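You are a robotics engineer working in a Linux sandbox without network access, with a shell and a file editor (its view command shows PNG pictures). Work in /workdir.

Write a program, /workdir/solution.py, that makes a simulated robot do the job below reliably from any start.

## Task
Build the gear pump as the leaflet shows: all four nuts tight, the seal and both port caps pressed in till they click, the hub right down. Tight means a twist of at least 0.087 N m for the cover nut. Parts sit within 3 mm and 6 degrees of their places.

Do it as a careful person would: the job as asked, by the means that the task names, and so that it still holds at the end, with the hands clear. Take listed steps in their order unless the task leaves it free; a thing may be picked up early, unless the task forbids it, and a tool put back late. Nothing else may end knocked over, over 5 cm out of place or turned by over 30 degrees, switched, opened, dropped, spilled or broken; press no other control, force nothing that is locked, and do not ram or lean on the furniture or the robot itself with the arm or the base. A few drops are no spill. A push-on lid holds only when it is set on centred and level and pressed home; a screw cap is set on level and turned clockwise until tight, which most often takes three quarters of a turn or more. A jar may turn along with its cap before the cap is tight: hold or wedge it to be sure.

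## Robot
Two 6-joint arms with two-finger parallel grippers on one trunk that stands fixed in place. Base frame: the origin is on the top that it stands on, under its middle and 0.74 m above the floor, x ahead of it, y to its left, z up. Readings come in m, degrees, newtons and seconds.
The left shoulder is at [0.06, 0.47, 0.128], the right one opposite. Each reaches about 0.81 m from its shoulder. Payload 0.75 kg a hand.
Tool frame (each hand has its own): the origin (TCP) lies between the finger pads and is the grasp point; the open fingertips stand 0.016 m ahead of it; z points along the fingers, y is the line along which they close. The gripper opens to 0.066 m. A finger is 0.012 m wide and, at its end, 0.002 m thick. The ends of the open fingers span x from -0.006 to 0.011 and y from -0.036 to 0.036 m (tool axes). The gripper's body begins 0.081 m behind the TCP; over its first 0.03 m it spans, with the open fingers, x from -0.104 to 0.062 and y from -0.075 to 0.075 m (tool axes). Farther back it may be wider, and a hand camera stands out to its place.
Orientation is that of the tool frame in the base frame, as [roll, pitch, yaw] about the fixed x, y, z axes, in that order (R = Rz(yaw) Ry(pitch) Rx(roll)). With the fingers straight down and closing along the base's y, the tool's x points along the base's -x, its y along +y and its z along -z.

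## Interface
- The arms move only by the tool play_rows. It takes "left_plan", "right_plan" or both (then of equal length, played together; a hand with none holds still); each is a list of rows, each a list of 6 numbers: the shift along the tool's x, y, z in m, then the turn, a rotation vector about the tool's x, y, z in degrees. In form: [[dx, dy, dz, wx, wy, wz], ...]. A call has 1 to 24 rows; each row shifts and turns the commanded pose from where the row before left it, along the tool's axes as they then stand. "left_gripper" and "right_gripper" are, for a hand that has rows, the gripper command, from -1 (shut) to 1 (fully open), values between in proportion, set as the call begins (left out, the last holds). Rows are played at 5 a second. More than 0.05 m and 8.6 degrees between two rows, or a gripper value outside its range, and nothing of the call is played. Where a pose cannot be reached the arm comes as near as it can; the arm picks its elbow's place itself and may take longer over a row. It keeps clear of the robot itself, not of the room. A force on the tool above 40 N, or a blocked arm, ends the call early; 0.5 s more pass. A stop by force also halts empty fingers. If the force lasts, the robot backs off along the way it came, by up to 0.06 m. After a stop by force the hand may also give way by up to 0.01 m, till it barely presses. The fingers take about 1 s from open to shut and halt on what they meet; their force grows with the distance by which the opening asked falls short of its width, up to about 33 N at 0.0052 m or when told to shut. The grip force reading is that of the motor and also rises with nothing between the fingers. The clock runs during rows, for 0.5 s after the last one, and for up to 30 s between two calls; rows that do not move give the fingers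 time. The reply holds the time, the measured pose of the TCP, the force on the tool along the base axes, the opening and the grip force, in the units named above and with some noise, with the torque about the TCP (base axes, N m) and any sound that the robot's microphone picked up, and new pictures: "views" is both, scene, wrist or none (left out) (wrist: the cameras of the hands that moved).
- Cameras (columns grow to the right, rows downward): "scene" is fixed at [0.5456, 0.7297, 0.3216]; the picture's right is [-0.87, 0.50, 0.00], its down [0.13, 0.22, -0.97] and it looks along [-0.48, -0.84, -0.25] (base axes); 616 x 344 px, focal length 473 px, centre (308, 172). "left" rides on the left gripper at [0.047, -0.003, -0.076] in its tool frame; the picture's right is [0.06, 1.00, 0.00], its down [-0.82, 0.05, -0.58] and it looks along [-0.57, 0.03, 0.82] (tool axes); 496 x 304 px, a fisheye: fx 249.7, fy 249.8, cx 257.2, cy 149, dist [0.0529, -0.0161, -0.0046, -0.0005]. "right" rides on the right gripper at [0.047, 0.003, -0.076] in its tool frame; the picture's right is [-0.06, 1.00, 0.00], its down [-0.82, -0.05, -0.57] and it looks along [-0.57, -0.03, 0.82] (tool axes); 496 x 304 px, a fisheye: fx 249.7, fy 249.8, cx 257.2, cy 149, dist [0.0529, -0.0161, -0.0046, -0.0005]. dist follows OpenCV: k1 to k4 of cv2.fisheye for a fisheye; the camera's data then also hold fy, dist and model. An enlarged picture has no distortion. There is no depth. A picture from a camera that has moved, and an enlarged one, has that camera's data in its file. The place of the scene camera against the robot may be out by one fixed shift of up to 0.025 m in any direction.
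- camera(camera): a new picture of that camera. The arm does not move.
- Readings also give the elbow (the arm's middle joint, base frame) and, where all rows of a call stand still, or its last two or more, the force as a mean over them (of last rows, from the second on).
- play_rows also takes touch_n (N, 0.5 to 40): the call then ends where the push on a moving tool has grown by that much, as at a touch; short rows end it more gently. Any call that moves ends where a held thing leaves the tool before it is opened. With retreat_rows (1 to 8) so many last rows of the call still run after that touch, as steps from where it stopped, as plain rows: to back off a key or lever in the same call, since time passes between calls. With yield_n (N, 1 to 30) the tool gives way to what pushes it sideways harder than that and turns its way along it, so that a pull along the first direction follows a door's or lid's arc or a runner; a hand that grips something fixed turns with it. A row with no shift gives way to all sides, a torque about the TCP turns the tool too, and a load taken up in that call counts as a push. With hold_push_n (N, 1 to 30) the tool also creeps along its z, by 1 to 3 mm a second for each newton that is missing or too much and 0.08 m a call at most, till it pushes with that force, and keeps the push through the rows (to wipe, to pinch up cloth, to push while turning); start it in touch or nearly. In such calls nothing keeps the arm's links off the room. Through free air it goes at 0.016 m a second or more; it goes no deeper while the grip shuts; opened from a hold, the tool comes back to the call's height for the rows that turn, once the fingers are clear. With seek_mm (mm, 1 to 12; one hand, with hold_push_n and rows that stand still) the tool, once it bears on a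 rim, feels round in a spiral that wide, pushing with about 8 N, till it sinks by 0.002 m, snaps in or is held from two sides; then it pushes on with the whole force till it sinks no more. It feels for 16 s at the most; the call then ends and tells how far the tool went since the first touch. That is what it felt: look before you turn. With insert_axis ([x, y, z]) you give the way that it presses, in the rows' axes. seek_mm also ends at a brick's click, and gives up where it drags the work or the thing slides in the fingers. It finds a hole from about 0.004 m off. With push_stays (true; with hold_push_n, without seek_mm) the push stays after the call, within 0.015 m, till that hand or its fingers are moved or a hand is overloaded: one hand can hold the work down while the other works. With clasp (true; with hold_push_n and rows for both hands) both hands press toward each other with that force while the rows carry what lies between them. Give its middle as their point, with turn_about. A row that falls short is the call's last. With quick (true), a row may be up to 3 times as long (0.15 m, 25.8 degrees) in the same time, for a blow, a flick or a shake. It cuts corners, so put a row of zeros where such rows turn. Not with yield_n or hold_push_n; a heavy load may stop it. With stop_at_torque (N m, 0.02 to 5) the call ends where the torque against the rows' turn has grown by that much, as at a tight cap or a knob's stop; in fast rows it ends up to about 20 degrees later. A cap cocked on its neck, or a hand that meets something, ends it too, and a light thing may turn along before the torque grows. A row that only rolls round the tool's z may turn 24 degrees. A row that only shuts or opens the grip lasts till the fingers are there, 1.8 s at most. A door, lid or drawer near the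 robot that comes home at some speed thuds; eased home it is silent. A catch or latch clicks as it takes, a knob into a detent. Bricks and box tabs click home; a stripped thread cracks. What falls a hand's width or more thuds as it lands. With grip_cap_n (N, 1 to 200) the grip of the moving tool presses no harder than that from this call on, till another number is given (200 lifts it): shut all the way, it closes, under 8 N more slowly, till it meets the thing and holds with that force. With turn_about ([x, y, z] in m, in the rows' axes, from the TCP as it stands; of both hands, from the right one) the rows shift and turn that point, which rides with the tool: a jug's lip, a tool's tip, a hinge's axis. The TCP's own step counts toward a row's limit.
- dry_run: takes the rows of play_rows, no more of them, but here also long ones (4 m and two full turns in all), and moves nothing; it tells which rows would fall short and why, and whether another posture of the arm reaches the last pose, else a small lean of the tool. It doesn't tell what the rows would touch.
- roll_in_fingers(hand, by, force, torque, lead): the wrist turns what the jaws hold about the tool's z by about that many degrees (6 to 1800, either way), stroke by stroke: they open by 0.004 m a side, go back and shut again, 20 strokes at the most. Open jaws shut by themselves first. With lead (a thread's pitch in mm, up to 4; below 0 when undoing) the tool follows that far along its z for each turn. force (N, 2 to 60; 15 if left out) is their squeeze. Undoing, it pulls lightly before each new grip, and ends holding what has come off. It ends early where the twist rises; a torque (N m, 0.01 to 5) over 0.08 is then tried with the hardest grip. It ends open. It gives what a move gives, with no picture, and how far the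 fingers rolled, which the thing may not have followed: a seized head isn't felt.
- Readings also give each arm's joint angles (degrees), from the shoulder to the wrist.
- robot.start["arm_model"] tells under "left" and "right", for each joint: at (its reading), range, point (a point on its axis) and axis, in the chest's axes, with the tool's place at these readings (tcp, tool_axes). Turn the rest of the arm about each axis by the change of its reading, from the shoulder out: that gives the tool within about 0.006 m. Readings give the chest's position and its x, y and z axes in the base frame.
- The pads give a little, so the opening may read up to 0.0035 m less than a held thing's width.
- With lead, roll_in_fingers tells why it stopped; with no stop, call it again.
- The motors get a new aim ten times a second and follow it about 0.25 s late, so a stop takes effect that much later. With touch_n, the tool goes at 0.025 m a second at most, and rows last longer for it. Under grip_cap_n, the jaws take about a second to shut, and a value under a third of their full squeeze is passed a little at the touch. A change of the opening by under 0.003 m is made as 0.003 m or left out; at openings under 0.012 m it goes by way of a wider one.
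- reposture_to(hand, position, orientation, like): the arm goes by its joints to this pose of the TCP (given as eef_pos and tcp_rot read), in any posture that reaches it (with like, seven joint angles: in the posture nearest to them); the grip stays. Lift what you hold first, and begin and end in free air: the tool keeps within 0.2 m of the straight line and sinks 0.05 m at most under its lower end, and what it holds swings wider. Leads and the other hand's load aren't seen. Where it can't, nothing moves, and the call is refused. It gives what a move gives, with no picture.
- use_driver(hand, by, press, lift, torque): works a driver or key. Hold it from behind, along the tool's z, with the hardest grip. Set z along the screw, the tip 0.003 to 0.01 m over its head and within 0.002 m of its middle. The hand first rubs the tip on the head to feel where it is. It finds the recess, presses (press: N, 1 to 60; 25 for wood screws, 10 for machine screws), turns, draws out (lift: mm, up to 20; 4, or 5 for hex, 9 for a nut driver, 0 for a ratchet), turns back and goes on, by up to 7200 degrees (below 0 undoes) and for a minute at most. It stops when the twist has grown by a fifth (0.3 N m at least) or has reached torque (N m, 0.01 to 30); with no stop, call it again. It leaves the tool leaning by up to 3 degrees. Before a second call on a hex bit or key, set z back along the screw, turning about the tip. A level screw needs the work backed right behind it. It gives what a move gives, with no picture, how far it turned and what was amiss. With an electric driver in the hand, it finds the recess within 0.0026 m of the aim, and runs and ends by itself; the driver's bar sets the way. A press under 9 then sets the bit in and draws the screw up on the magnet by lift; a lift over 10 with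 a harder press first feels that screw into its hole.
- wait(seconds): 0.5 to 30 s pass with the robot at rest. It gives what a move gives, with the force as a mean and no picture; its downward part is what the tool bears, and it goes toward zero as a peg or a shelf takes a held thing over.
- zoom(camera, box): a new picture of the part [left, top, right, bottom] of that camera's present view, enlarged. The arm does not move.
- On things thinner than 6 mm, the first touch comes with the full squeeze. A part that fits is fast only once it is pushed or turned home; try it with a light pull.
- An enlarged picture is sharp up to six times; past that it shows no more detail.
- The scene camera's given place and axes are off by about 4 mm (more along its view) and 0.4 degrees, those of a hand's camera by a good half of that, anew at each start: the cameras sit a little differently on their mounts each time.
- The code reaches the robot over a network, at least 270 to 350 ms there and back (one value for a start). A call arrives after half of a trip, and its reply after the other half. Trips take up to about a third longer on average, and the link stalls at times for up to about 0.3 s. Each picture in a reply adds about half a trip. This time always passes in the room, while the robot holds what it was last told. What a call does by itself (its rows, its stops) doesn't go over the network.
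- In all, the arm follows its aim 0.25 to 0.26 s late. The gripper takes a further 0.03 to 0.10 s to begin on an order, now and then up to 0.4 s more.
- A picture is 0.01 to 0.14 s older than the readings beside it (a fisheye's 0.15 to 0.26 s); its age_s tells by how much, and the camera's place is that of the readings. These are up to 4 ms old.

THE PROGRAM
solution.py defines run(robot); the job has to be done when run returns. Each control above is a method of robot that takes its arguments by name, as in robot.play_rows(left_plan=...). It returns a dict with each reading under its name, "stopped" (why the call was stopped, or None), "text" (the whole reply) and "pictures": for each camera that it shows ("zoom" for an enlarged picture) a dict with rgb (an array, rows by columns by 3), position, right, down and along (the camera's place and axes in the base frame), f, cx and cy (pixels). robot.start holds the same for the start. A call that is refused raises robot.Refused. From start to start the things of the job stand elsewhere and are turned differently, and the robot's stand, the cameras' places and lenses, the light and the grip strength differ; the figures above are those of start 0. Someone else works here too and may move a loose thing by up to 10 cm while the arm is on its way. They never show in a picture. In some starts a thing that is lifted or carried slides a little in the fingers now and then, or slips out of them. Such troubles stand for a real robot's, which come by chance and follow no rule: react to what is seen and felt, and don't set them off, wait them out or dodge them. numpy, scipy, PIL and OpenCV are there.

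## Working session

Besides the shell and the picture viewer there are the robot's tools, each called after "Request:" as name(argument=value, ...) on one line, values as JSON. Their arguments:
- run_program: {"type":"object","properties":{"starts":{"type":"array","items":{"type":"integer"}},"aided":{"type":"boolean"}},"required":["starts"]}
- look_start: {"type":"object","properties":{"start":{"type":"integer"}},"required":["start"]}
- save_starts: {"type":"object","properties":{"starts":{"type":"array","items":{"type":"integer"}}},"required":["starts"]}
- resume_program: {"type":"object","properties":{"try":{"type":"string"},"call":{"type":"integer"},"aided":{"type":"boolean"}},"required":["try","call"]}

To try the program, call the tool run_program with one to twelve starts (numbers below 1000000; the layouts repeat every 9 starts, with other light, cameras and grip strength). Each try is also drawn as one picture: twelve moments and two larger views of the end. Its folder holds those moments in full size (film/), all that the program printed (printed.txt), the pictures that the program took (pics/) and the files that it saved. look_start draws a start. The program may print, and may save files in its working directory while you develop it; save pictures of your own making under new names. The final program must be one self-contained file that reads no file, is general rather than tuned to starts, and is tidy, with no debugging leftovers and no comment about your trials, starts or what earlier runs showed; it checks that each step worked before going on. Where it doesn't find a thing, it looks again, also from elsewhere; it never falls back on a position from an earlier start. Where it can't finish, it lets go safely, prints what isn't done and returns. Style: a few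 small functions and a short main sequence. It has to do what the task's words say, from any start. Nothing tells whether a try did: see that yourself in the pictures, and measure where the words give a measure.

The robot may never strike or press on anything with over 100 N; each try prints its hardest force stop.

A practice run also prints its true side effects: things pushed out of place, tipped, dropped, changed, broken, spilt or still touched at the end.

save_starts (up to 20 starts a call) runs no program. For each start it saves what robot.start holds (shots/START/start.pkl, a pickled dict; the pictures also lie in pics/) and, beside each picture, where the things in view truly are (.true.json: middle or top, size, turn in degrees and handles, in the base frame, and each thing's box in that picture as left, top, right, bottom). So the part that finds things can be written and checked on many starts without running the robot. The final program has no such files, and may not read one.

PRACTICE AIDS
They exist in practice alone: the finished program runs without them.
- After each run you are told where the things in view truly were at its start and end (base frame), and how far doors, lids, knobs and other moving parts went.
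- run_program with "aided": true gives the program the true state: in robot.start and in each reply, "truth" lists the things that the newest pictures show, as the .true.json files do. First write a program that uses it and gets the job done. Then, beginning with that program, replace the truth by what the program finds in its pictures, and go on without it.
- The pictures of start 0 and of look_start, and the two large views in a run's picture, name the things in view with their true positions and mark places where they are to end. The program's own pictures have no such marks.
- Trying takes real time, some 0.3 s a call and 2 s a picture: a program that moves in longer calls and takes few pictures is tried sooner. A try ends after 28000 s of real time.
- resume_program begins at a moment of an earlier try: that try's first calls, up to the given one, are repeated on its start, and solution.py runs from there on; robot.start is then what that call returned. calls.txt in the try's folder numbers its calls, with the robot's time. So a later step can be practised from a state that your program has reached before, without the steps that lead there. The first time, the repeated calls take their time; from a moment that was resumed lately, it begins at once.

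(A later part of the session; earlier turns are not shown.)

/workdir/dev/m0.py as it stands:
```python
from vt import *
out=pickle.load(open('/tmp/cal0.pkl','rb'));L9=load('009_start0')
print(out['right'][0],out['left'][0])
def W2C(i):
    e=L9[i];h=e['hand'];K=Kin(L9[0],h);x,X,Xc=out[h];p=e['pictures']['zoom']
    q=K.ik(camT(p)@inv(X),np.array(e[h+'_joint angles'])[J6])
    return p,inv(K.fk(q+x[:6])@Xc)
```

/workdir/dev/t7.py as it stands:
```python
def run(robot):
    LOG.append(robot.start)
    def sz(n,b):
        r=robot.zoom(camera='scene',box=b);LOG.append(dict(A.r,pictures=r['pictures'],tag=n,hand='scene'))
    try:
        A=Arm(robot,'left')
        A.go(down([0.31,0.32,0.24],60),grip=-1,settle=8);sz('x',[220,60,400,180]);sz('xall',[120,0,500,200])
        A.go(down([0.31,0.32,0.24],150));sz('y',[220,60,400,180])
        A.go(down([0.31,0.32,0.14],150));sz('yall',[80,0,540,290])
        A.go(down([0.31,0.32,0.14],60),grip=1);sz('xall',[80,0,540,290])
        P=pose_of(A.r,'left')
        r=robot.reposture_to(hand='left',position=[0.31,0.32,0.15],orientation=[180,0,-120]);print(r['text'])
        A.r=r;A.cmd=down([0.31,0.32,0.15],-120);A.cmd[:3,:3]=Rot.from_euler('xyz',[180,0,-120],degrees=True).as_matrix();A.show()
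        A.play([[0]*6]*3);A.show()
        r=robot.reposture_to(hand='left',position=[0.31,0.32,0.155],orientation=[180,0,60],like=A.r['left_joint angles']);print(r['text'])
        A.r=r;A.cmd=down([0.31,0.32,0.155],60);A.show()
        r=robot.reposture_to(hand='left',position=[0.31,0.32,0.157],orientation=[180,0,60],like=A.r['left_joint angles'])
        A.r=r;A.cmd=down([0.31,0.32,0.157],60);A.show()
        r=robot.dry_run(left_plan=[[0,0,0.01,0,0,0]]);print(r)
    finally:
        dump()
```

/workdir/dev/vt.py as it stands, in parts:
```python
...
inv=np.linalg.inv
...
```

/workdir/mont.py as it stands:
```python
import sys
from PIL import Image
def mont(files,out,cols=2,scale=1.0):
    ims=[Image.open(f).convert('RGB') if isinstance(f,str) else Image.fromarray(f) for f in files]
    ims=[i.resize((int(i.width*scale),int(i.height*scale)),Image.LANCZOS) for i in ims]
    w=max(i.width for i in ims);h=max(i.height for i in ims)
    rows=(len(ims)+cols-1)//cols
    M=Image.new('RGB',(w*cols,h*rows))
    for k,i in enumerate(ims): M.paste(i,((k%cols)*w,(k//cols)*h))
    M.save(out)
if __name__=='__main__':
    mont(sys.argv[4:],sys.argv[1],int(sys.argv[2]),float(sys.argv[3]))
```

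View /workdir/pics/a.png

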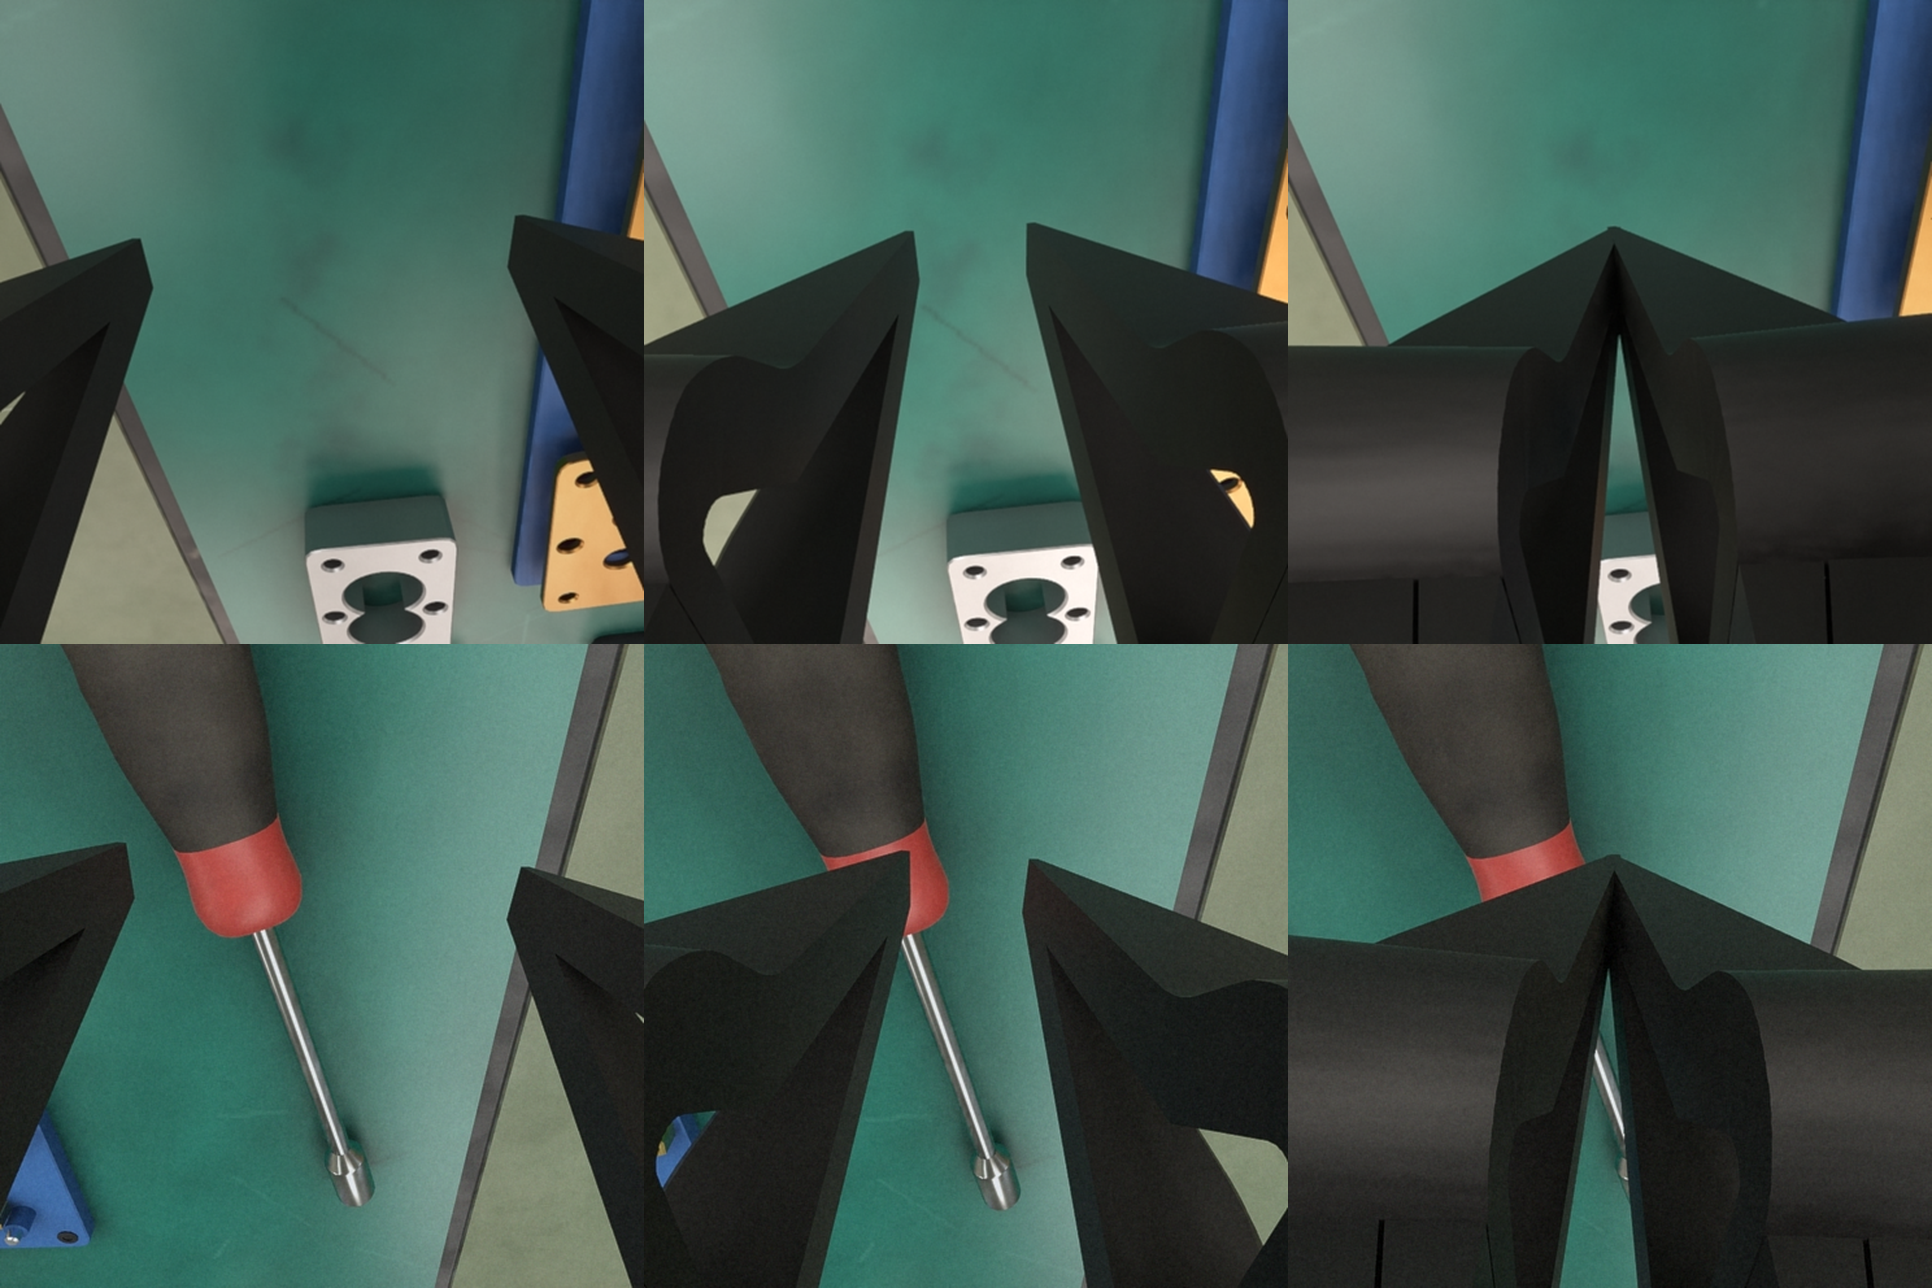

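```bash
mkdir -p /workdir/src; cd /workdir/src; cat > 00_head.py <<'E'
"""Builds the gear pump. Lengths are in mm, angles in degrees, poses are 4 x 4 matrices."""
from dataclasses import dataclass, field

import cv2
import numpy as np
from numpy.linalg import inv, norm
from scipy.optimize import least_squares
from scipy.spatial import ConvexHull
from scipy.spatial.transform import Rotation


class Trouble(Exception):
    """A step did not work out."""


# ---------------------------------------------------------------- geometry

def pose(x=0.0, y=0.0, z=0.0, wx=0.0, wy=0.0, wz=0.0):
    """A shift and a rotation vector as a pose."""
    matrix = np.eye(4)
    matrix[:3, :3] = cv2.Rodrigues(np.radians([wx, wy, wz]))[0]
    matrix[:3, 3] = x, y, z
    return matrix


def unpose(matrix):
    return np.r_[matrix[:3, 3], Rotation.from_matrix(matrix[:3, :3]).as_rotvec(degrees=True)]


def frame(axes, origin):
    """The pose with these (rounded) axes and this origin, which is given in metres."""
    u, _, v = np.linalg.svd(np.array(axes, float).T)
    matrix = pose(*np.multiply(origin, 1000))
    matrix[:3, :3] = u @ v
    return matrix


def apply(matrix, points):
    return np.asarray(points, float) @ matrix[:3, :3].T + matrix[:3, 3]


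def yaw(matrix):
    return np.degrees(np.arctan2(matrix[1, 0], matrix[0, 0]))


def wrap(angle, period=360):
    return (angle + period / 2) % period - period / 2


def polar(radius, angle):
    return np.stack([radius * np.cos(np.radians(angle)), radius * np.sin(np.radians(angle))], -1)


def level(matrix):
    return pose(*matrix[:3, 3], wz=yaw(matrix))


E
cat > 10_shape.py <<'E'
# ---------------------------------------------------------------- shapes

def line(a, b, step=2.0):
    """Samples of a straight edge: rows of a point and the edge's direction there."""
    a, b = np.array(a, float), np.array(b, float)
    count = int(np.clip(norm(b - a) / step, 2, 24))
    share = (np.arange(count)[:, None] + 0.5) / count
    return np.c_[a + (b - a) * share, np.tile((b - a) / norm(b - a), (count, 1))]


def ring(radius, z, x=0.0, y=0.0, arc=(0, 360)):
    count = int(np.clip(4 * radius, 16, 48) * (arc[1] - arc[0]) / 360)
    angle = arc[0] + (arc[1] - arc[0]) * (np.arange(count) + 0.5) / count
    return np.c_[polar(radius, angle) + (x, y), np.full(count, z), polar(1, angle + 90), np.zeros(count)]


def path(corners, z, step=2.0):
    return np.vstack([line((*a, z), (*b, z), step) for a, b in zip(corners, corners[1:])])


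def outline(hx, hy, z, corner, x=0.0, y=0.0):
    """The four sides of a rectangle, without its rounded corners."""
    sides = [line((x + s * hx, y - hy + corner, z), (x + s * hx, y + hy - corner, z), 3) for s in (1, -1)]
    ends = [line((x - hx + corner, y + s * hy, z), (x + hx - corner, y + s * hy, z), 3) for s in (1, -1)]
    return np.vstack(sides + ends)


def four(x, y):
    return [(x, y), (-x, -y), (-x, y), (x, -y)]


def prism(corners, z0, z1):
    return np.array([(x, y, z) for x, y in corners for z in (z0, z1)])


class Shape:
    """What a camera can see of a thing: sharp edges, upright rods (x, y, radius, z0, z1) and convex blocks."""

    def __init__(self, edges, rods=(), blocks=(), period=360):
        self.edges, self.rods, self.period = np.vstack(edges), rods, period
        bodies = [prism(polar(r - 0.15, np.arange(0, 360, 20)) + (x, y), z0, z1) for x, y, r, z0, z1 in rods]
        self.hulls = [ConvexHull(body).equations for body in bodies + list(blocks)]
        self.radius = norm(self.edges[:, :2], axis=1).max()
        self.top = self.edges[:, 2].max()

    def hides(self, eye, points):
        """Which points lie behind this shape as seen from the eye (all in the shape's frame)."""
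        hidden = np.zeros(len(points), bool)
        for hull in self.hulls:
            depth = hull[:, :3] @ eye + hull[:, 3] + 0.25
            slope = (points - eye) @ hull[:, :3].T + 1e-9
            cut = -depth / slope
            hidden |= np.where(slope < 0, cut, 0).max(1) < np.where(slope > 0, cut, 1).min(1).clip(max=1)
        return hidden

    def samples(self, eye):
        """The edges and the rods' flanks that can be seen from the eye."""
        rows = [self.edges]
        for x, y, radius, z0, z1 in self.rods:
            away = np.hypot(eye[0] - x, eye[1] - y)
            if away > 2 * radius:
                toward = np.degrees(np.arctan2(eye[1] - y, eye[0] - x))
                for side in (1, -1):
                    foot = polar(radius, toward + side * np.degrees(np.arccos(radius / away))) + (x, y)
                    rows.append(line((*foot, z0), (*foot, z1), 1 + (z1 - z0) / 12))
        rows = np.vstack(rows)
        return rows[~self.hides(eye, rows[:, :3])]


E
cat > 30_view.py <<'E'
# ---------------------------------------------------------------- seeing

def sample(image, pixels):
    pixels = pixels.astype(np.float32)
    return cv2.remap(image, pixels[..., 0], pixels[..., 1], cv2.INTER_LINEAR)


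class View:
    """An enlarged picture from a hand's camera, with the camera's pose and what stands in its way."""

    def __init__(self, picture, camera, screens=()):
        self.rgb, self.camera, self.screens = picture["rgb"], camera, list(screens)
        self.focal, self.centre = picture["f"], np.array([picture["cx"], picture["cy"]]) - 0.5
        blur = np.clip(self.focal / 900, 0.8, 1.6)
        smooth = cv2.GaussianBlur(16 * np.sqrt(self.rgb.astype(np.float32)), (0, 0), blur)
        gx, gy = cv2.Sobel(smooth, -1, 1, 0) / 8, cv2.Sobel(smooth, -1, 0, 1) / 8
        self.tensor = np.dstack([(gx * gx).sum(2), (2 * gx * gy).sum(2), (gy * gy).sum(2)])
        power = self.tensor[..., 0] + self.tensor[..., 2]
        self.noise = 1.5 + 4 * float(np.median(power))
        self.field = np.dstack([self.tensor[..., 0] - self.tensor[..., 2], self.tensor[..., 1]])
        self.field /= (power + self.noise)[..., None]

    def project(self, place, points):
        seen = apply(inv(self.camera) @ place, points)
        return self.focal * seen[..., :2] / seen[..., 2:].clip(min=1) + self.centre

    def scale(self, place):
        """Pixels per mm at that place."""
        return self.focal / max((inv(self.camera) @ place)[2, 3], 30)

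    def visible(self, shape, place):
        rows = shape.samples(apply(inv(place), self.camera[:3, 3]))
        pixels = self.project(place, rows[:, :3])
        keep = ((pixels > 3) & (pixels < np.array(self.rgb.shape[1::-1]) - 4)).all(1)
        for screen, at in self.screens:
            keep &= ~screen.hides(apply(inv(at), self.camera[:3, 3]), apply(inv(at) @ place, rows[:, :3]))
        return rows[keep]

    def normals(self, place, rows):
        pixels = self.project(place, rows[:, :3])
        along = self.project(place, rows[:, :3] + 0.1 * rows[:, 3:]) - pixels
        return pixels, along[:, ::-1] * (1, -1) / (norm(along, axis=1)[:, None] + 1e-9)

    def support(self, shape, place):
        """How well the picture bears out the shape at that place: about 0 for not at all, up to 1."""
        rows = self.visible(shape, place)
        if len(rows) < 12:
            return 0.0
        pixels, normal = self.normals(place, rows)
        return float((sample(self.field, pixels[None])[0] * doubled(normal)).sum(1).mean())

    def offsets(self, pixels, normal, width):
        """How far along each normal the picture's edges lie, and how much that counts."""
        steps = np.arange(-2.5 * width - 1, 2.5 * width + 1.01, 0.5)
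        tensor = sample(self.tensor, pixels[:, None] + steps[:, None] * normal[:, None])
        across = (tensor * np.c_[normal[:, 0] ** 2, normal.prod(1), normal[:, 1] ** 2][:, None]).sum(2)
        strength = ((2 * across - tensor[..., 0] - tensor[..., 2]).clip(min=0)
                    / (tensor[..., 0] + tensor[..., 2] + self.noise))[:, 1:-1]
        ridge = cv2.blur(np.sqrt(across.clip(min=0)), (3, 1))
        before, here, after = ridge[:, :-2], ridge[:, 1:-1], ridge[:, 2:]
        peak = (here > before) & (here >= after)
        where = steps[1:-1] + peak * 0.25 * (before - after) / (before - 2 * here + after - 1e-9)
        weight = peak * strength * here ** 0.5 * np.exp(-0.5 * (where / width) ** 2)
        total = weight.sum(1) + 1e-9
        return (weight * where).sum(1) / total, total / (total + 0.7)

    def fit(self, shape, place, spread, slack=1.0):
        """Fits the shape to the edges within slack mm. The spread says how far each of the six numbers may be off.

        Returns the place and the information matrix that the picture alone gives about it.
        """
        shift, prior = np.zeros(6), np.diag(1 / np.square(spread, dtype=float))
        information = np.zeros((6, 6))
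        for width in np.r_[np.geomspace(max(slack * self.scale(place), 1.2), 1.0, 9), 1.0, 1.0, 1.0]:
            now = place @ pose(*shift)
            rows = self.visible(shape, now)
            if len(rows) < 12:
                break
            pixels, normal = self.normals(now, rows)
            offset, weight = self.offsets(pixels, normal, width)
            slopes = np.stack([((self.project(now @ pose(*step), rows[:, :3]) - pixels) * normal).sum(1) / 0.01
                               for step in 0.01 * np.eye(6)], 1)
            weighted = slopes.T * weight / width ** 2
            information = weighted @ slopes
            shift += np.linalg.solve(information + prior, weighted @ offset - prior @ shift)
        return place @ pose(*shift), information

    def search(self, shape, place, reach, turns=(0,), step=1.0):
        """The best of the places within reach mm of the given one, in its plane and at these turns."""
        blurred = cv2.GaussianBlur(self.field, (0, 0), max(0.6 * step * self.scale(place), 0.5))
        ticks = np.arange(-reach, reach + 0.01, step)
        grid = np.array([(x, y, 0) for x in ticks for y in ticks])
        best, found = -np.inf, place
        for turn in turns:
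            turned = place @ pose(wz=turn)
            rows = self.visible(shape, turned)
            if len(rows) < 12:
                continue
            rows = rows[np.unique(np.linspace(0, len(rows) - 1, 160).astype(int))]
            _, normal = self.normals(turned, rows)
            pixels = self.project(place, grid[:, None] + apply(pose(wz=turn), rows[:, :3]))
            score = (sample(blurred, pixels) * doubled(normal)).sum(2).mean(1)
            if score.max() > best:
                best, found = score.max(), place @ pose(*grid[score.argmax()], wz=turn)
        return found


def doubled(normal):
    return np.c_[normal[:, 0] ** 2 - normal[:, 1] ** 2, 2 * normal.prod(1)]


E
cat > ../dev/lib.py <<'E'
"""loads the source pieces for offline work"""
import glob,pickle,sys,os,time
sys.path.insert(0,'/workdir')
from mont import mont
for _f in sorted(glob.glob('/workdir/src/[0-9]*.py')): exec(compile(open(_f).read(),_f,'exec'))
np.set_printoptions(precision=2,suppress=True,linewidth=200)
def load(run): return pickle.load(open(glob.glob(f'/workdir/runs/{run}*/log.pkl')[0],'rb'))
def camT(p): return frame([p['right'],p['down'],p['along']],p['position'])
def draw(v,shape,T,sc=1,col=(255,0,255),im=None):
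    if im is None: im=cv2.resize(v.rgb,None,fx=sc,fy=sc,interpolation=cv2.INTER_CUBIC)
    for u in (v.project(T,v.visible(shape,T)[:,:3])+.5)*sc-.5:
        x,y=int(round(u[0])),int(round(u[1]));im[y:y+1+(sc>1),x:x+1+(sc>1)]=col
    return im
def crop(v,im,T,r,sc,size=480,z=0):
    c=(v.project(T,np.array([0,0,z]))+.5)*sc;h=r*v.scale(T)*sc
    M=np.array([[size/2/h,0,size/2-c[0]*size/2/h],[0,size/2/h,size/2-c[1]*size/2/h]]);return cv2.warpAffine(im,M,(size,size),flags=cv2.INTER_CUBIC)
def overlay(v,items,T,r,size=480,z=0,text=''):
    """crop round T with the edge samples drawn afterwards"""
    im=crop(v,v.rgb,T,r,1,size,z);c=v.project(T,np.array([0,0,z]));k=size/2/(r*v.scale(T))
    for (shape,P),col in zip(items,[(255,0,255),(255,255,0),(0,255,255),(255,80,0)]*9):
        for u in (v.project(P,v.visible(shape,P)[:,:3])-c-.5)*k+size/2: cv2.circle(im,(int(round(u[0])),int(round(u[1]))),1,col,-1)
    cv2.putText(im,text,(4,16),0,.5,(255,255,0),1);return im
def bundle(views,Ts,model,par,free,spread,widths=(4,3,2,1.5,1.2,1,1,1,1),prior=1.0):
    par=dict(par);p0=dict(par);Ts=list(Ts);T0=list(Ts);n=len(Ts)
    for w in widths:
        S=model(par);obs=[]
        for v,T in zip(views,Ts):
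            eye=apply(inv(T),v.camera[:3,3]);H=S.hulls;S.hulls=[];allr=S.samples(eye);S.hulls=H;vis=v.visible(S,T)
            idx=np.array([np.abs(allr-r).sum(1).argmin() for r in vis]);px,nn=v.normals(T,vis);o,wt=v.offsets(px,nn,w);obs.append((idx,px+o[:,None]*nn,nn,np.sqrt(wt)/w,eye,len(allr),allr))
        dR=[]
        for k in free:
            d=[]
            for sg in(1e-3,-1e-3):
                S2=model(dict(par,**{k:par[k]+sg}));S2.hulls=[];d=[S2.samples(o[4]) for o in obs]
                if all(len(a)==o[5] for a,o in zip(d,obs)): d=[(a-o[6])[:,:3]/sg for a,o in zip(d,obs)];break
            dR.append(d)
        def f(x):
            r=[]
            for i,(v,T,o) in enumerate(zip(views,Ts,obs)):
                P=o[6][:,:3]+sum(x[6*n+j]*dR[j][i] for j in range(len(free)));TT=T@pose(*x[6*i:6*i+6])
                r+=[((v.project(TT,P[o[0]])-o[1])*o[2]).sum(1)*o[3],unpose(inv(T0[i])@TT)/spread]
            return np.r_[np.concatenate(r),[(par[k]+x[6*n+j]-p0[k])/prior for j,k in enumerate(free)]]
        s=least_squares(f,np.zeros(6*n+len(free)),max_nfev=4)
        for j,k in enumerate(free): par[k]+=s.x[6*n+j]
        Ts=[T@pose(*s.x[6*i:6*i+6]) for i,T in enumerate(Ts)]
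    print({k:round(float(par[k]),2) for k in free},'support',[round(v.support(model(par),T),2) for v,T in zip(views,Ts)]);return Ts,par
E
cd ../dev; cat > m1.py <<'E'
import m0
from lib import *
def V(i):
    p,T=m0.W2C(i);return View(p,inv(T))
L7=load('005_start7')
def V7(i):
    p=L7[i]['pictures']['zoom'];return View(p,camT(p))
E
cat > m2.py <<'E'
from m1 import *
def teeth(q,z):
    return [path([polar(q['r0'],a+s*q['a0']),polar(q['r1'],a+s*q['a1'])],z,1.5) for a in range(0,360,30) for s in(1,-1)]
def gtray(q):
    E=[outline(q['hx'],q['hy'],0,6),ring(q['sr'],0,q['sx'],-q['sy']),ring(q['sr'],0,-q['sx'],q['sy'])]
    for s in(1,-1): E+=[ring(q['dh'],0,-q['dx'],s*32.25,(180,360)),ring(q['dt'],34,-q['dx'],s*32.25)]
    E+=[ring(q['so'],q['sz'],24.5,64.5),ring(q['si'],q['sz'],24.5,64.5),ring(q['it'],32,24.5,0),ring(q['vt'],67,24.5,-64.5,(150,390))]
    for y in(0,-64.5):
        for e in teeth(q,q['gz']): E.append(e+[24.5,y,0,0,0,0])
    return Shape(E,[(24.5,0,6,20,31),(24.5,-64.5,6,20,54)])
q=dict(hx=51,hy=94,sr=4,sx=43,sy=86.5,dh=4.7,dx=24.5,dt=4,so=10.5,si=6.3,sz=11,it=5.5,vt=4.5,gz=20,r0=10,r1=14.5,a0=9,a1=2)
vs=[V(29),V(31),V(33),V7(10)];Ts=[]
for v in vs:
    T=v.search(gtray(q),pose(45,-208,19),20,range(-6,7,2),1.5);T,_=v.fit(gtray(q),T,[5,5,5,3,3,3],3);Ts.append(T)
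Ts,q=bundle(vs,Ts,gtray,q,list(q),np.array([5,5,5,3,3,3]))
for T in Ts: print(unpose(T))
mont([draw(v,gtray(q),T,2) for v,T in zip(vs,Ts)],'../pics/a.png',2)
E
time python3 m2.py
```

```text
[ -2.04  -0.03  -0.97   4.17   1.29   0.1   -1.93   1.23  -3.41   0.3    0.36   0.28 120.64  18.71  28.37  -0.62] [ -0.54  -0.72   1.     0.62  -1.97  -3.88   0.24   0.71   3.05  -0.1   -0.19  -0.1  122.39  18.39  26.51   0.39]
{'hx': 51.49, 'hy': 94.4, 'sr': 4.07, 'sx': 43.86, 'sy': 86.73, 'dh': 4.81, 'dx': 24.52, 'dt': 3.63, 'so': 11.0, 'si': 6.23, 'sz': 10.07, 'it': 5.35, 'vt': 4.55, 'gz': 19.55, 'r0': 11.08, 'r1': 14.47, 'a0': 9.36, 'a1': 1.98} support [0.83, 0.85, 0.86, 0.82]
[  46.76 -205.63   17.14   -0.13   -0.68   -0.64]
[  47.21 -205.52   16.67    0.02   -0.76   -0.77]
[  46.79 -206.64   18.15   -0.21   -0.63   -0.71]
[  50.77 -211.7    14.62   -0.04   -2.44   -0.37]
real	0m4.550s
user	0m5.599s
sys	0m0.282s
```

View /workdir/pics/a.png

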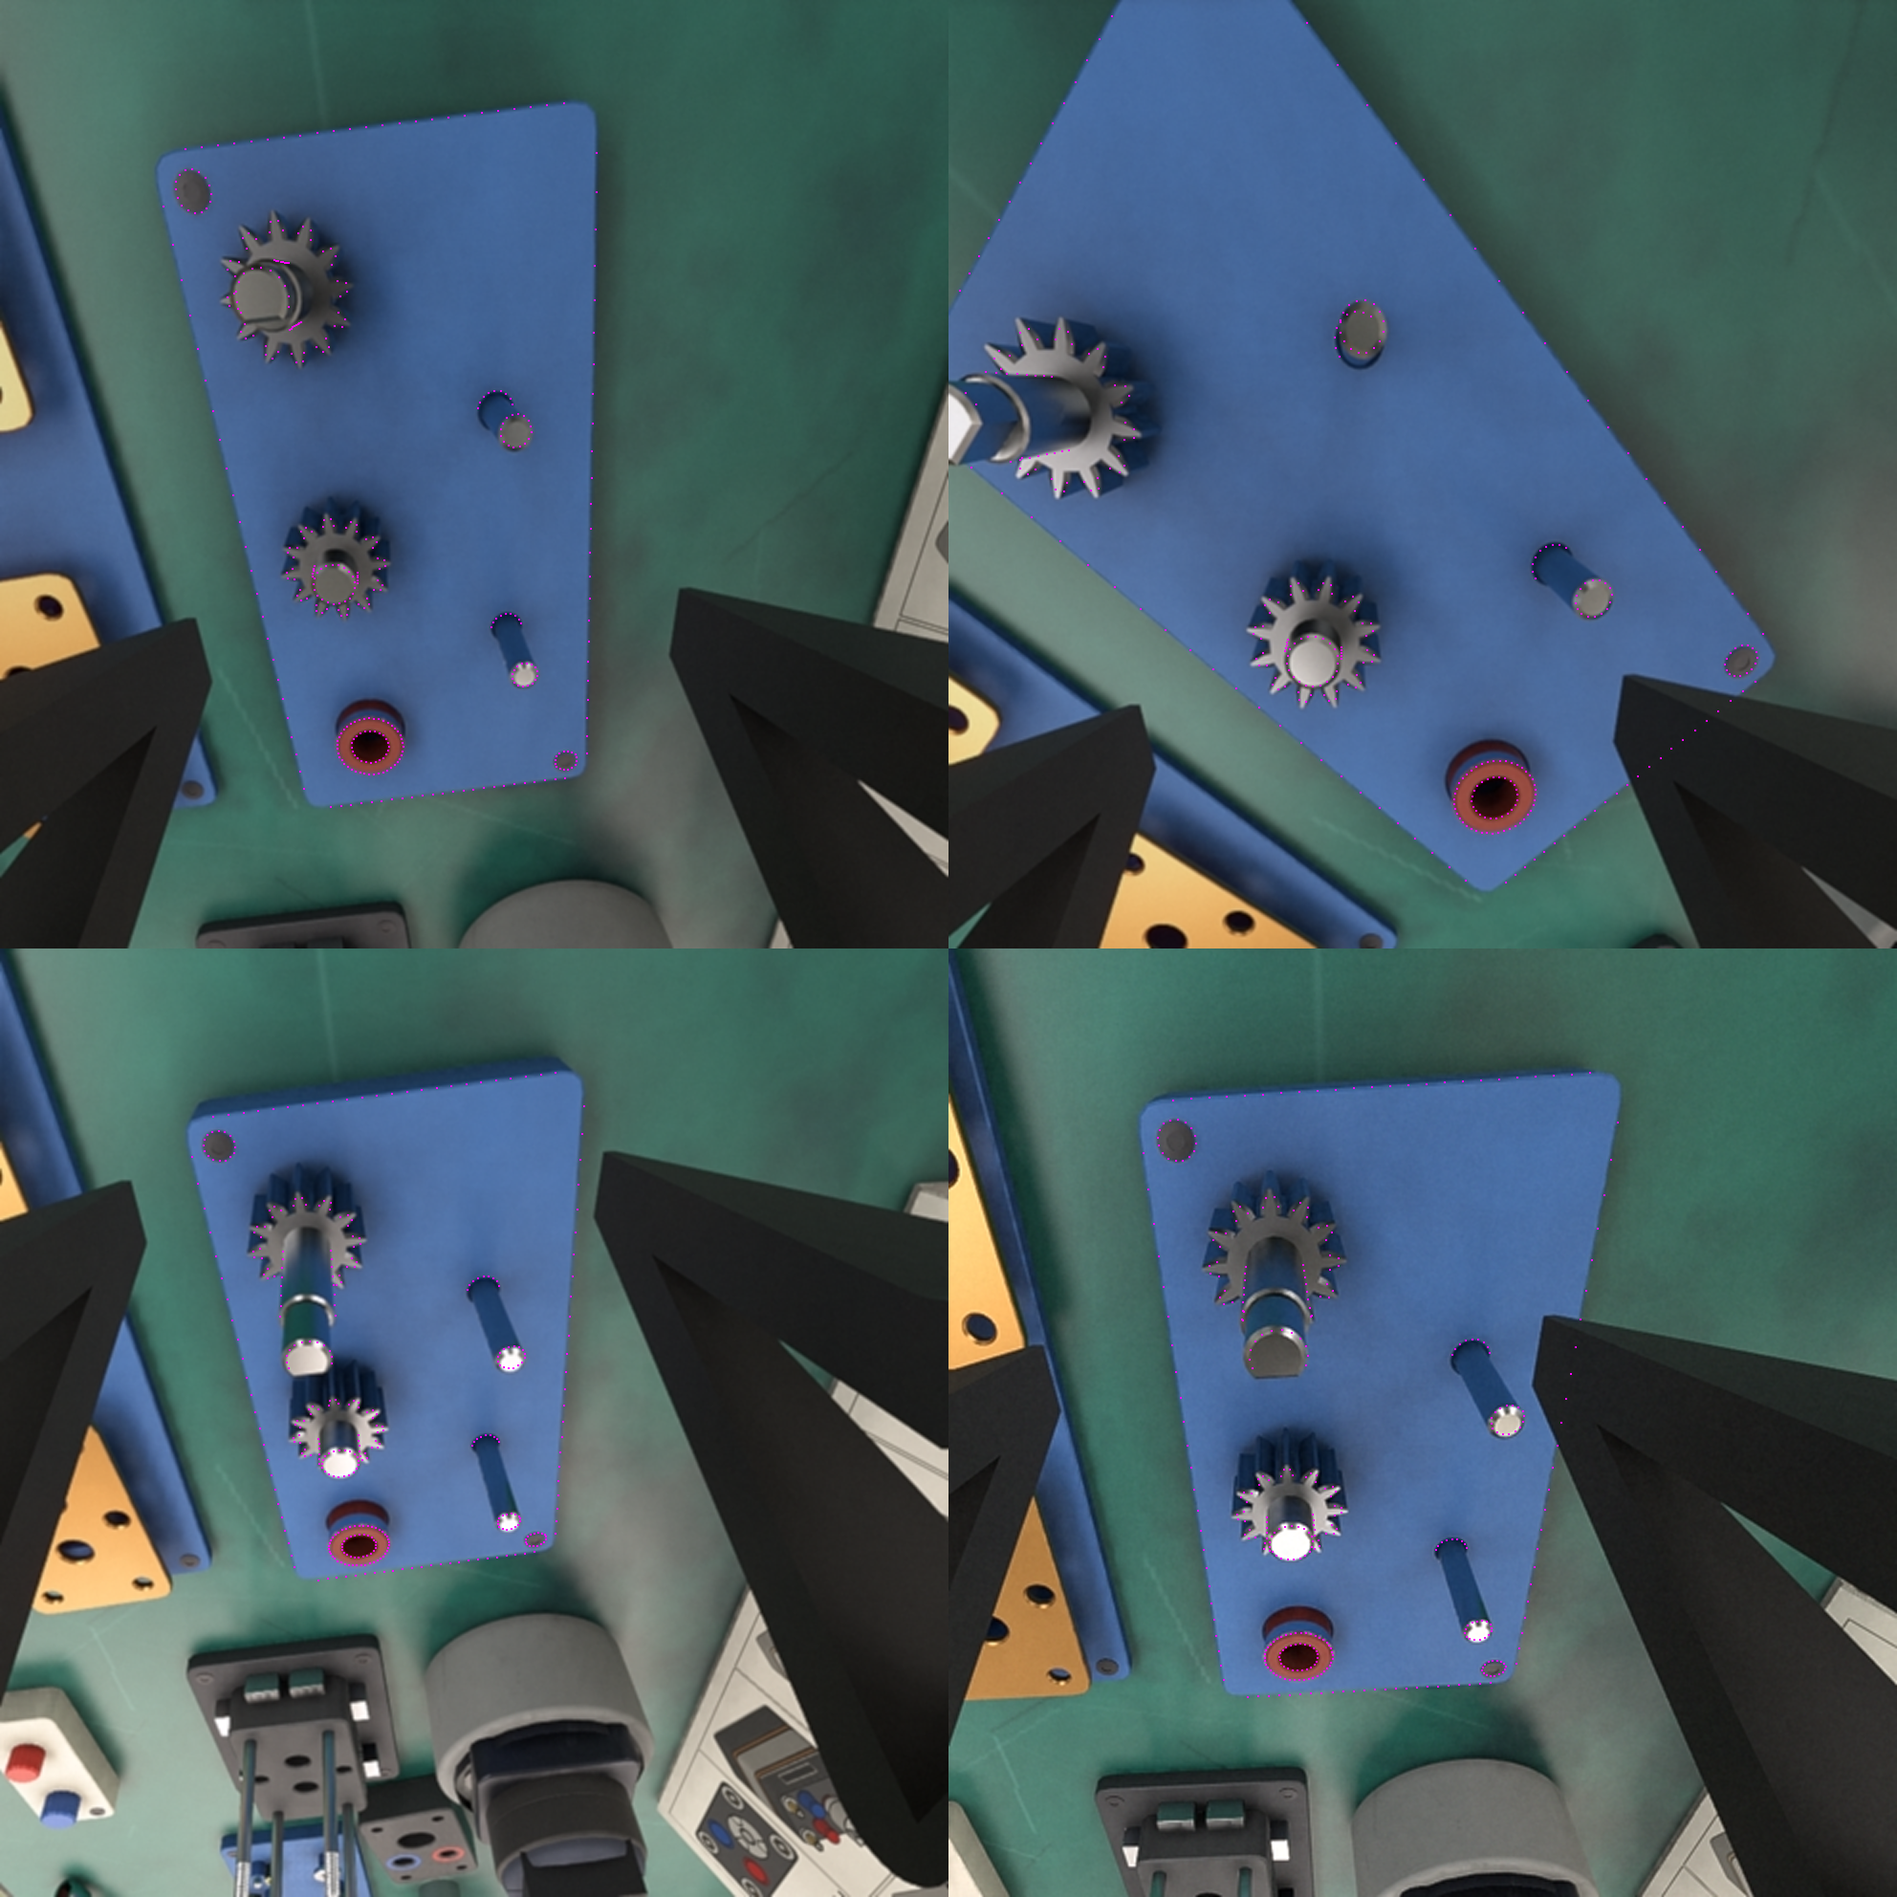

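```bash
cd /workdir/dev; cat > m3.py <<'E'
from m1 import *
ims=[]
def go(model,q,vs,T0s,r,reach=15,turns=range(-6,7,2),spread=[5,5,5,3,3,3],free=None,z=0,prior=1.0,slack=2):
    Ts=[]
    for v,T in zip(vs,T0s):
        T=v.search(model(q),T,reach,turns,max(.4,reach/15));T,_=v.fit(model(q),T,spread,slack);Ts.append(T)
    Ts,q=bundle(vs,Ts,model,q,free or list(q),np.array(spread),prior=prior)
    print([unpose(T) for T in Ts]);ims.extend(overlay(v,[(model(q),T)],T,r,440,z) for v,T in list(zip(vs,Ts))[:2]);return Ts,q
def ntray(q):
    E=[outline(q['hx'],q['hy'],0,6),ring(4,0,q['sx'],-q['sy']),ring(4,0,-q['sx'],q['sy'])]
    for y in(-69,-23,23,69): E+=[ring(q['wo'],q['wz'],-22,y),ring(q['wi'],q['wz'],-22,y),ring(q['pr'],q['pz'],q['px'],y)]
    return Shape(E)
def caps(q):
    return Shape([outline(q['hx'],q['hy'],0,6),ring(4,0,q['sx'],-q['sy']),ring(4,0,-q['sx'],q['sy']),ring(q['rr'],q['rz'],0,-q['cy']),ring(q['br'],q['bz'],0,q['cy2']),
      ring(q['rr'],q['r0'],0,-q['cy'],(210,330)),ring(q['br'],q['b0'],0,q['cy2'],(210,330))])
def ptray(q):
    return Shape([outline(q['hx'],q['hy'],0,6),ring(4,0,q['sx'],-q['sy']),ring(4,0,-q['sx'],q['sy'])])
def holes(q,z): return [ring(q['sr'],z-q['sz'],x,y) for x,y in four(18,37)]
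def case(q):
    E=[outline(q['hx'],q['hy'],20,7)]+[ring(q['sr']+d*q['c'],20-(1-d)*q['c'],x,y) for x,y in four(18,37) for d in(0,1)]+[ring(q['dr']+d*q['c'],20-(1-d)*q['c'],s*q['dx'],0) for s in(1,-1) for d in(0,1)]
    E+=[ring(q['pr']+d*q['pc'],20-(1-d)*q['pc'],0,s*q['gy'],(s*90-142,s*90+142)) for s in(1,-1) for d in(0,1)]
    return Shape(E)
def cover(q):
    E=[outline(q['hx'],q['hy'],20,7)]+[ring(q['sr'],20-q['c'],x,y) for x,y in four(18,37)]
    E+=[ring(q[k],20,-q['rx'],q['ry']) for k in('r1','r2')]+[ring(q[k],20,q['bx'],q['by']) for k in('b1','b2')]+[ring(q['r3'],19,-q['rx'],q['ry']),ring(q['b3'],19,q['bx'],q['by']),ring(q['o'],20,0,-q['gy']),ring(6.3,q['oz'],0,-q['gy'])]
    return Shape(E)
def plate(q):
    E=[outline(q['hx'],q['hy'],4,7)]+[ring(q['sr']+d*q['c'],4-(1-d)*q['c'],x,y) for x,y in four(18,37) for d in(0,1)]+[ring(q['dr']+d*q['c'],4-(1-d)*q['c'],s*q['dx'],0) for s in(1,-1) for d in(0,1)]
    E+=[ring(q['pr']+d*q['c'],4-(1-d)*q['c'],0,s*q['gy']) for s in(1,-1) for d in(0,1)]
    return Shape(E)
if __name__=='__main__':
    go(ntray,dict(hx=40.5,hy=91,sx=33,sy=84,wo=8.3,wi=3.3,wz=11,pr=2.3,pz=18,px=22),[V(53),V(55),V7(22)],[pose(150,244,8)]*3,100,prior=2)
    go(caps,dict(hx=20.5,hy=52,sx=12.5,sy=45,rr=7.5,br=8.5,rz=12,bz=12,r0=0,b0=0,cy=25,cy2=25),[V(21),V(23),V7(18)],[pose(250,17,14)]*3,60,prior=2)
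    go(ptray,dict(hx=38,hy=120,sx=30,sy=112),[V(27)],[pose(171.5,-232,8)],130,spread=[5,5,.3,.3,.3,3])
    go(case,dict(hx=27.5,hy=46.5,sr=3.4,c=.9,dr=4.3,dx=20.5,pr=15.5,pc=1,gy=13.4),[V(25)],[pose(269,-130,2)],55)
    go(cover,dict(hx=27.5,hy=46.5,sr=3.4,c=.5,rx=13.4,ry=20,bx=13.4,by=20,r1=7,r2=9,b1=8,b2=10,r3=4.7,b3=6,o=11.3,gy=13.4,oz=10),[V(57)],[pose(70,152,0,wz=9)],55,prior=3)
    go(plate,dict(hx=27.7,hy=46.7,sr=3.4,c=.8,dr=4.3,dx=20.5,pr=6.3,gy=13.4),[V7(5),V(27)],[pose(175,-171,16),pose(172,-296,16)],55)
    mont(ims,'../pics/a.png',3)
E
time python3 m3.py
```

```text
[ -2.04  -0.03  -0.97   4.17   1.29   0.1   -1.93   1.23  -3.41   0.3    0.36   0.28 120.64  18.71  28.37  -0.62] [ -0.54  -0.72   1.     0.62  -1.97  -3.88   0.24   0.71   3.05  -0.1   -0.19  -0.1  122.39  18.39  26.51   0.39]
{'hx': 41.83, 'hy': 93.8, 'sx': 33.78, 'sy': 86.43, 'wo': 8.48, 'wi': 3.06, 'wz': 10.14, 'pr': 1.88, 'pz': 14.6, 'px': 21.8} support [0.78, 0.78, 0.71]
[array([150.12, 243.71,   3.28,  -0.89,   0.05,   0.49]), array([150.25, 244.3 ,   4.05,  -0.79,  -0.18,   0.55]), array([152.4 , 250.05,   8.74,   1.42,   0.16,  -4.01])]
{'hx': 19.59, 'hy': 51.2, 'sx': 11.75, 'sy': 43.3, 'rr': 7.56, 'br': 8.62, 'rz': 10.88, 'bz': 10.68, 'r0': 1.18, 'b0': 1.24, 'cy': 25.15, 'cy2': 23.82} support [0.94, 0.91, 0.9]
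[array([251.06,  15.62,  20.32,  -0.72,   0.13,  -0.58]), array([251.92,  15.56,  19.03,  -0.47,   0.11,  -0.62]), array([248.01,  12.03,  15.62,  -0.8 ,  -1.28,  -0.42])]
{'hx': 37.73, 'hy': 120.25, 'sx': 30.43, 'sy': 112.05} support [0.64]
[array([ 172.72, -224.83,    8.02,    0.17,   -0.29,   -0.64])]
{'hx': 27.87, 'hy': 46.97, 'sr': 3.34, 'c': 0.01, 'dr': 4.19, 'dx': 20.51, 'pr': 15.62, 'pc': 0.02, 'gy': 13.36} support [0.99]
[array([ 270.36, -129.91,    0.26,    0.19,   -0.22,   -2.26])]
{'hx': 27.15, 'hy': 46.44, 'sr': 3.21, 'c': 0.1, 'rx': 13.68, 'ry': 19.58, 'bx': 13.78, 'by': 19.69, 'r1': 7.17, 'r2': 9.34, 'b1': 8.19, 'b2': 10.33, 'r3': 4.65, 'b3': 6.26, 'o': 10.76, 'gy': 13.11, 'oz': 10.43} support [0.6]
[array([ 70.68, 145.47,  -1.66,   2.11,   0.58,   9.11])]
{'hx': 27.96, 'hy': 47.19, 'sr': 3.51, 'c': 0.0, 'dr': 4.45, 'dx': 20.58, 'pr': 6.34, 'gy': 13.29} support [0.98, 0.98]
[array([ 172.67, -173.75,   13.09,    0.11,   -1.73,   -0.13]), array([ 171.98, -295.41,   16.14,    0.06,   -0.63,   -0.59])]
real	0m4.320s
user	0m6.359s
sys	0m0.138s
```

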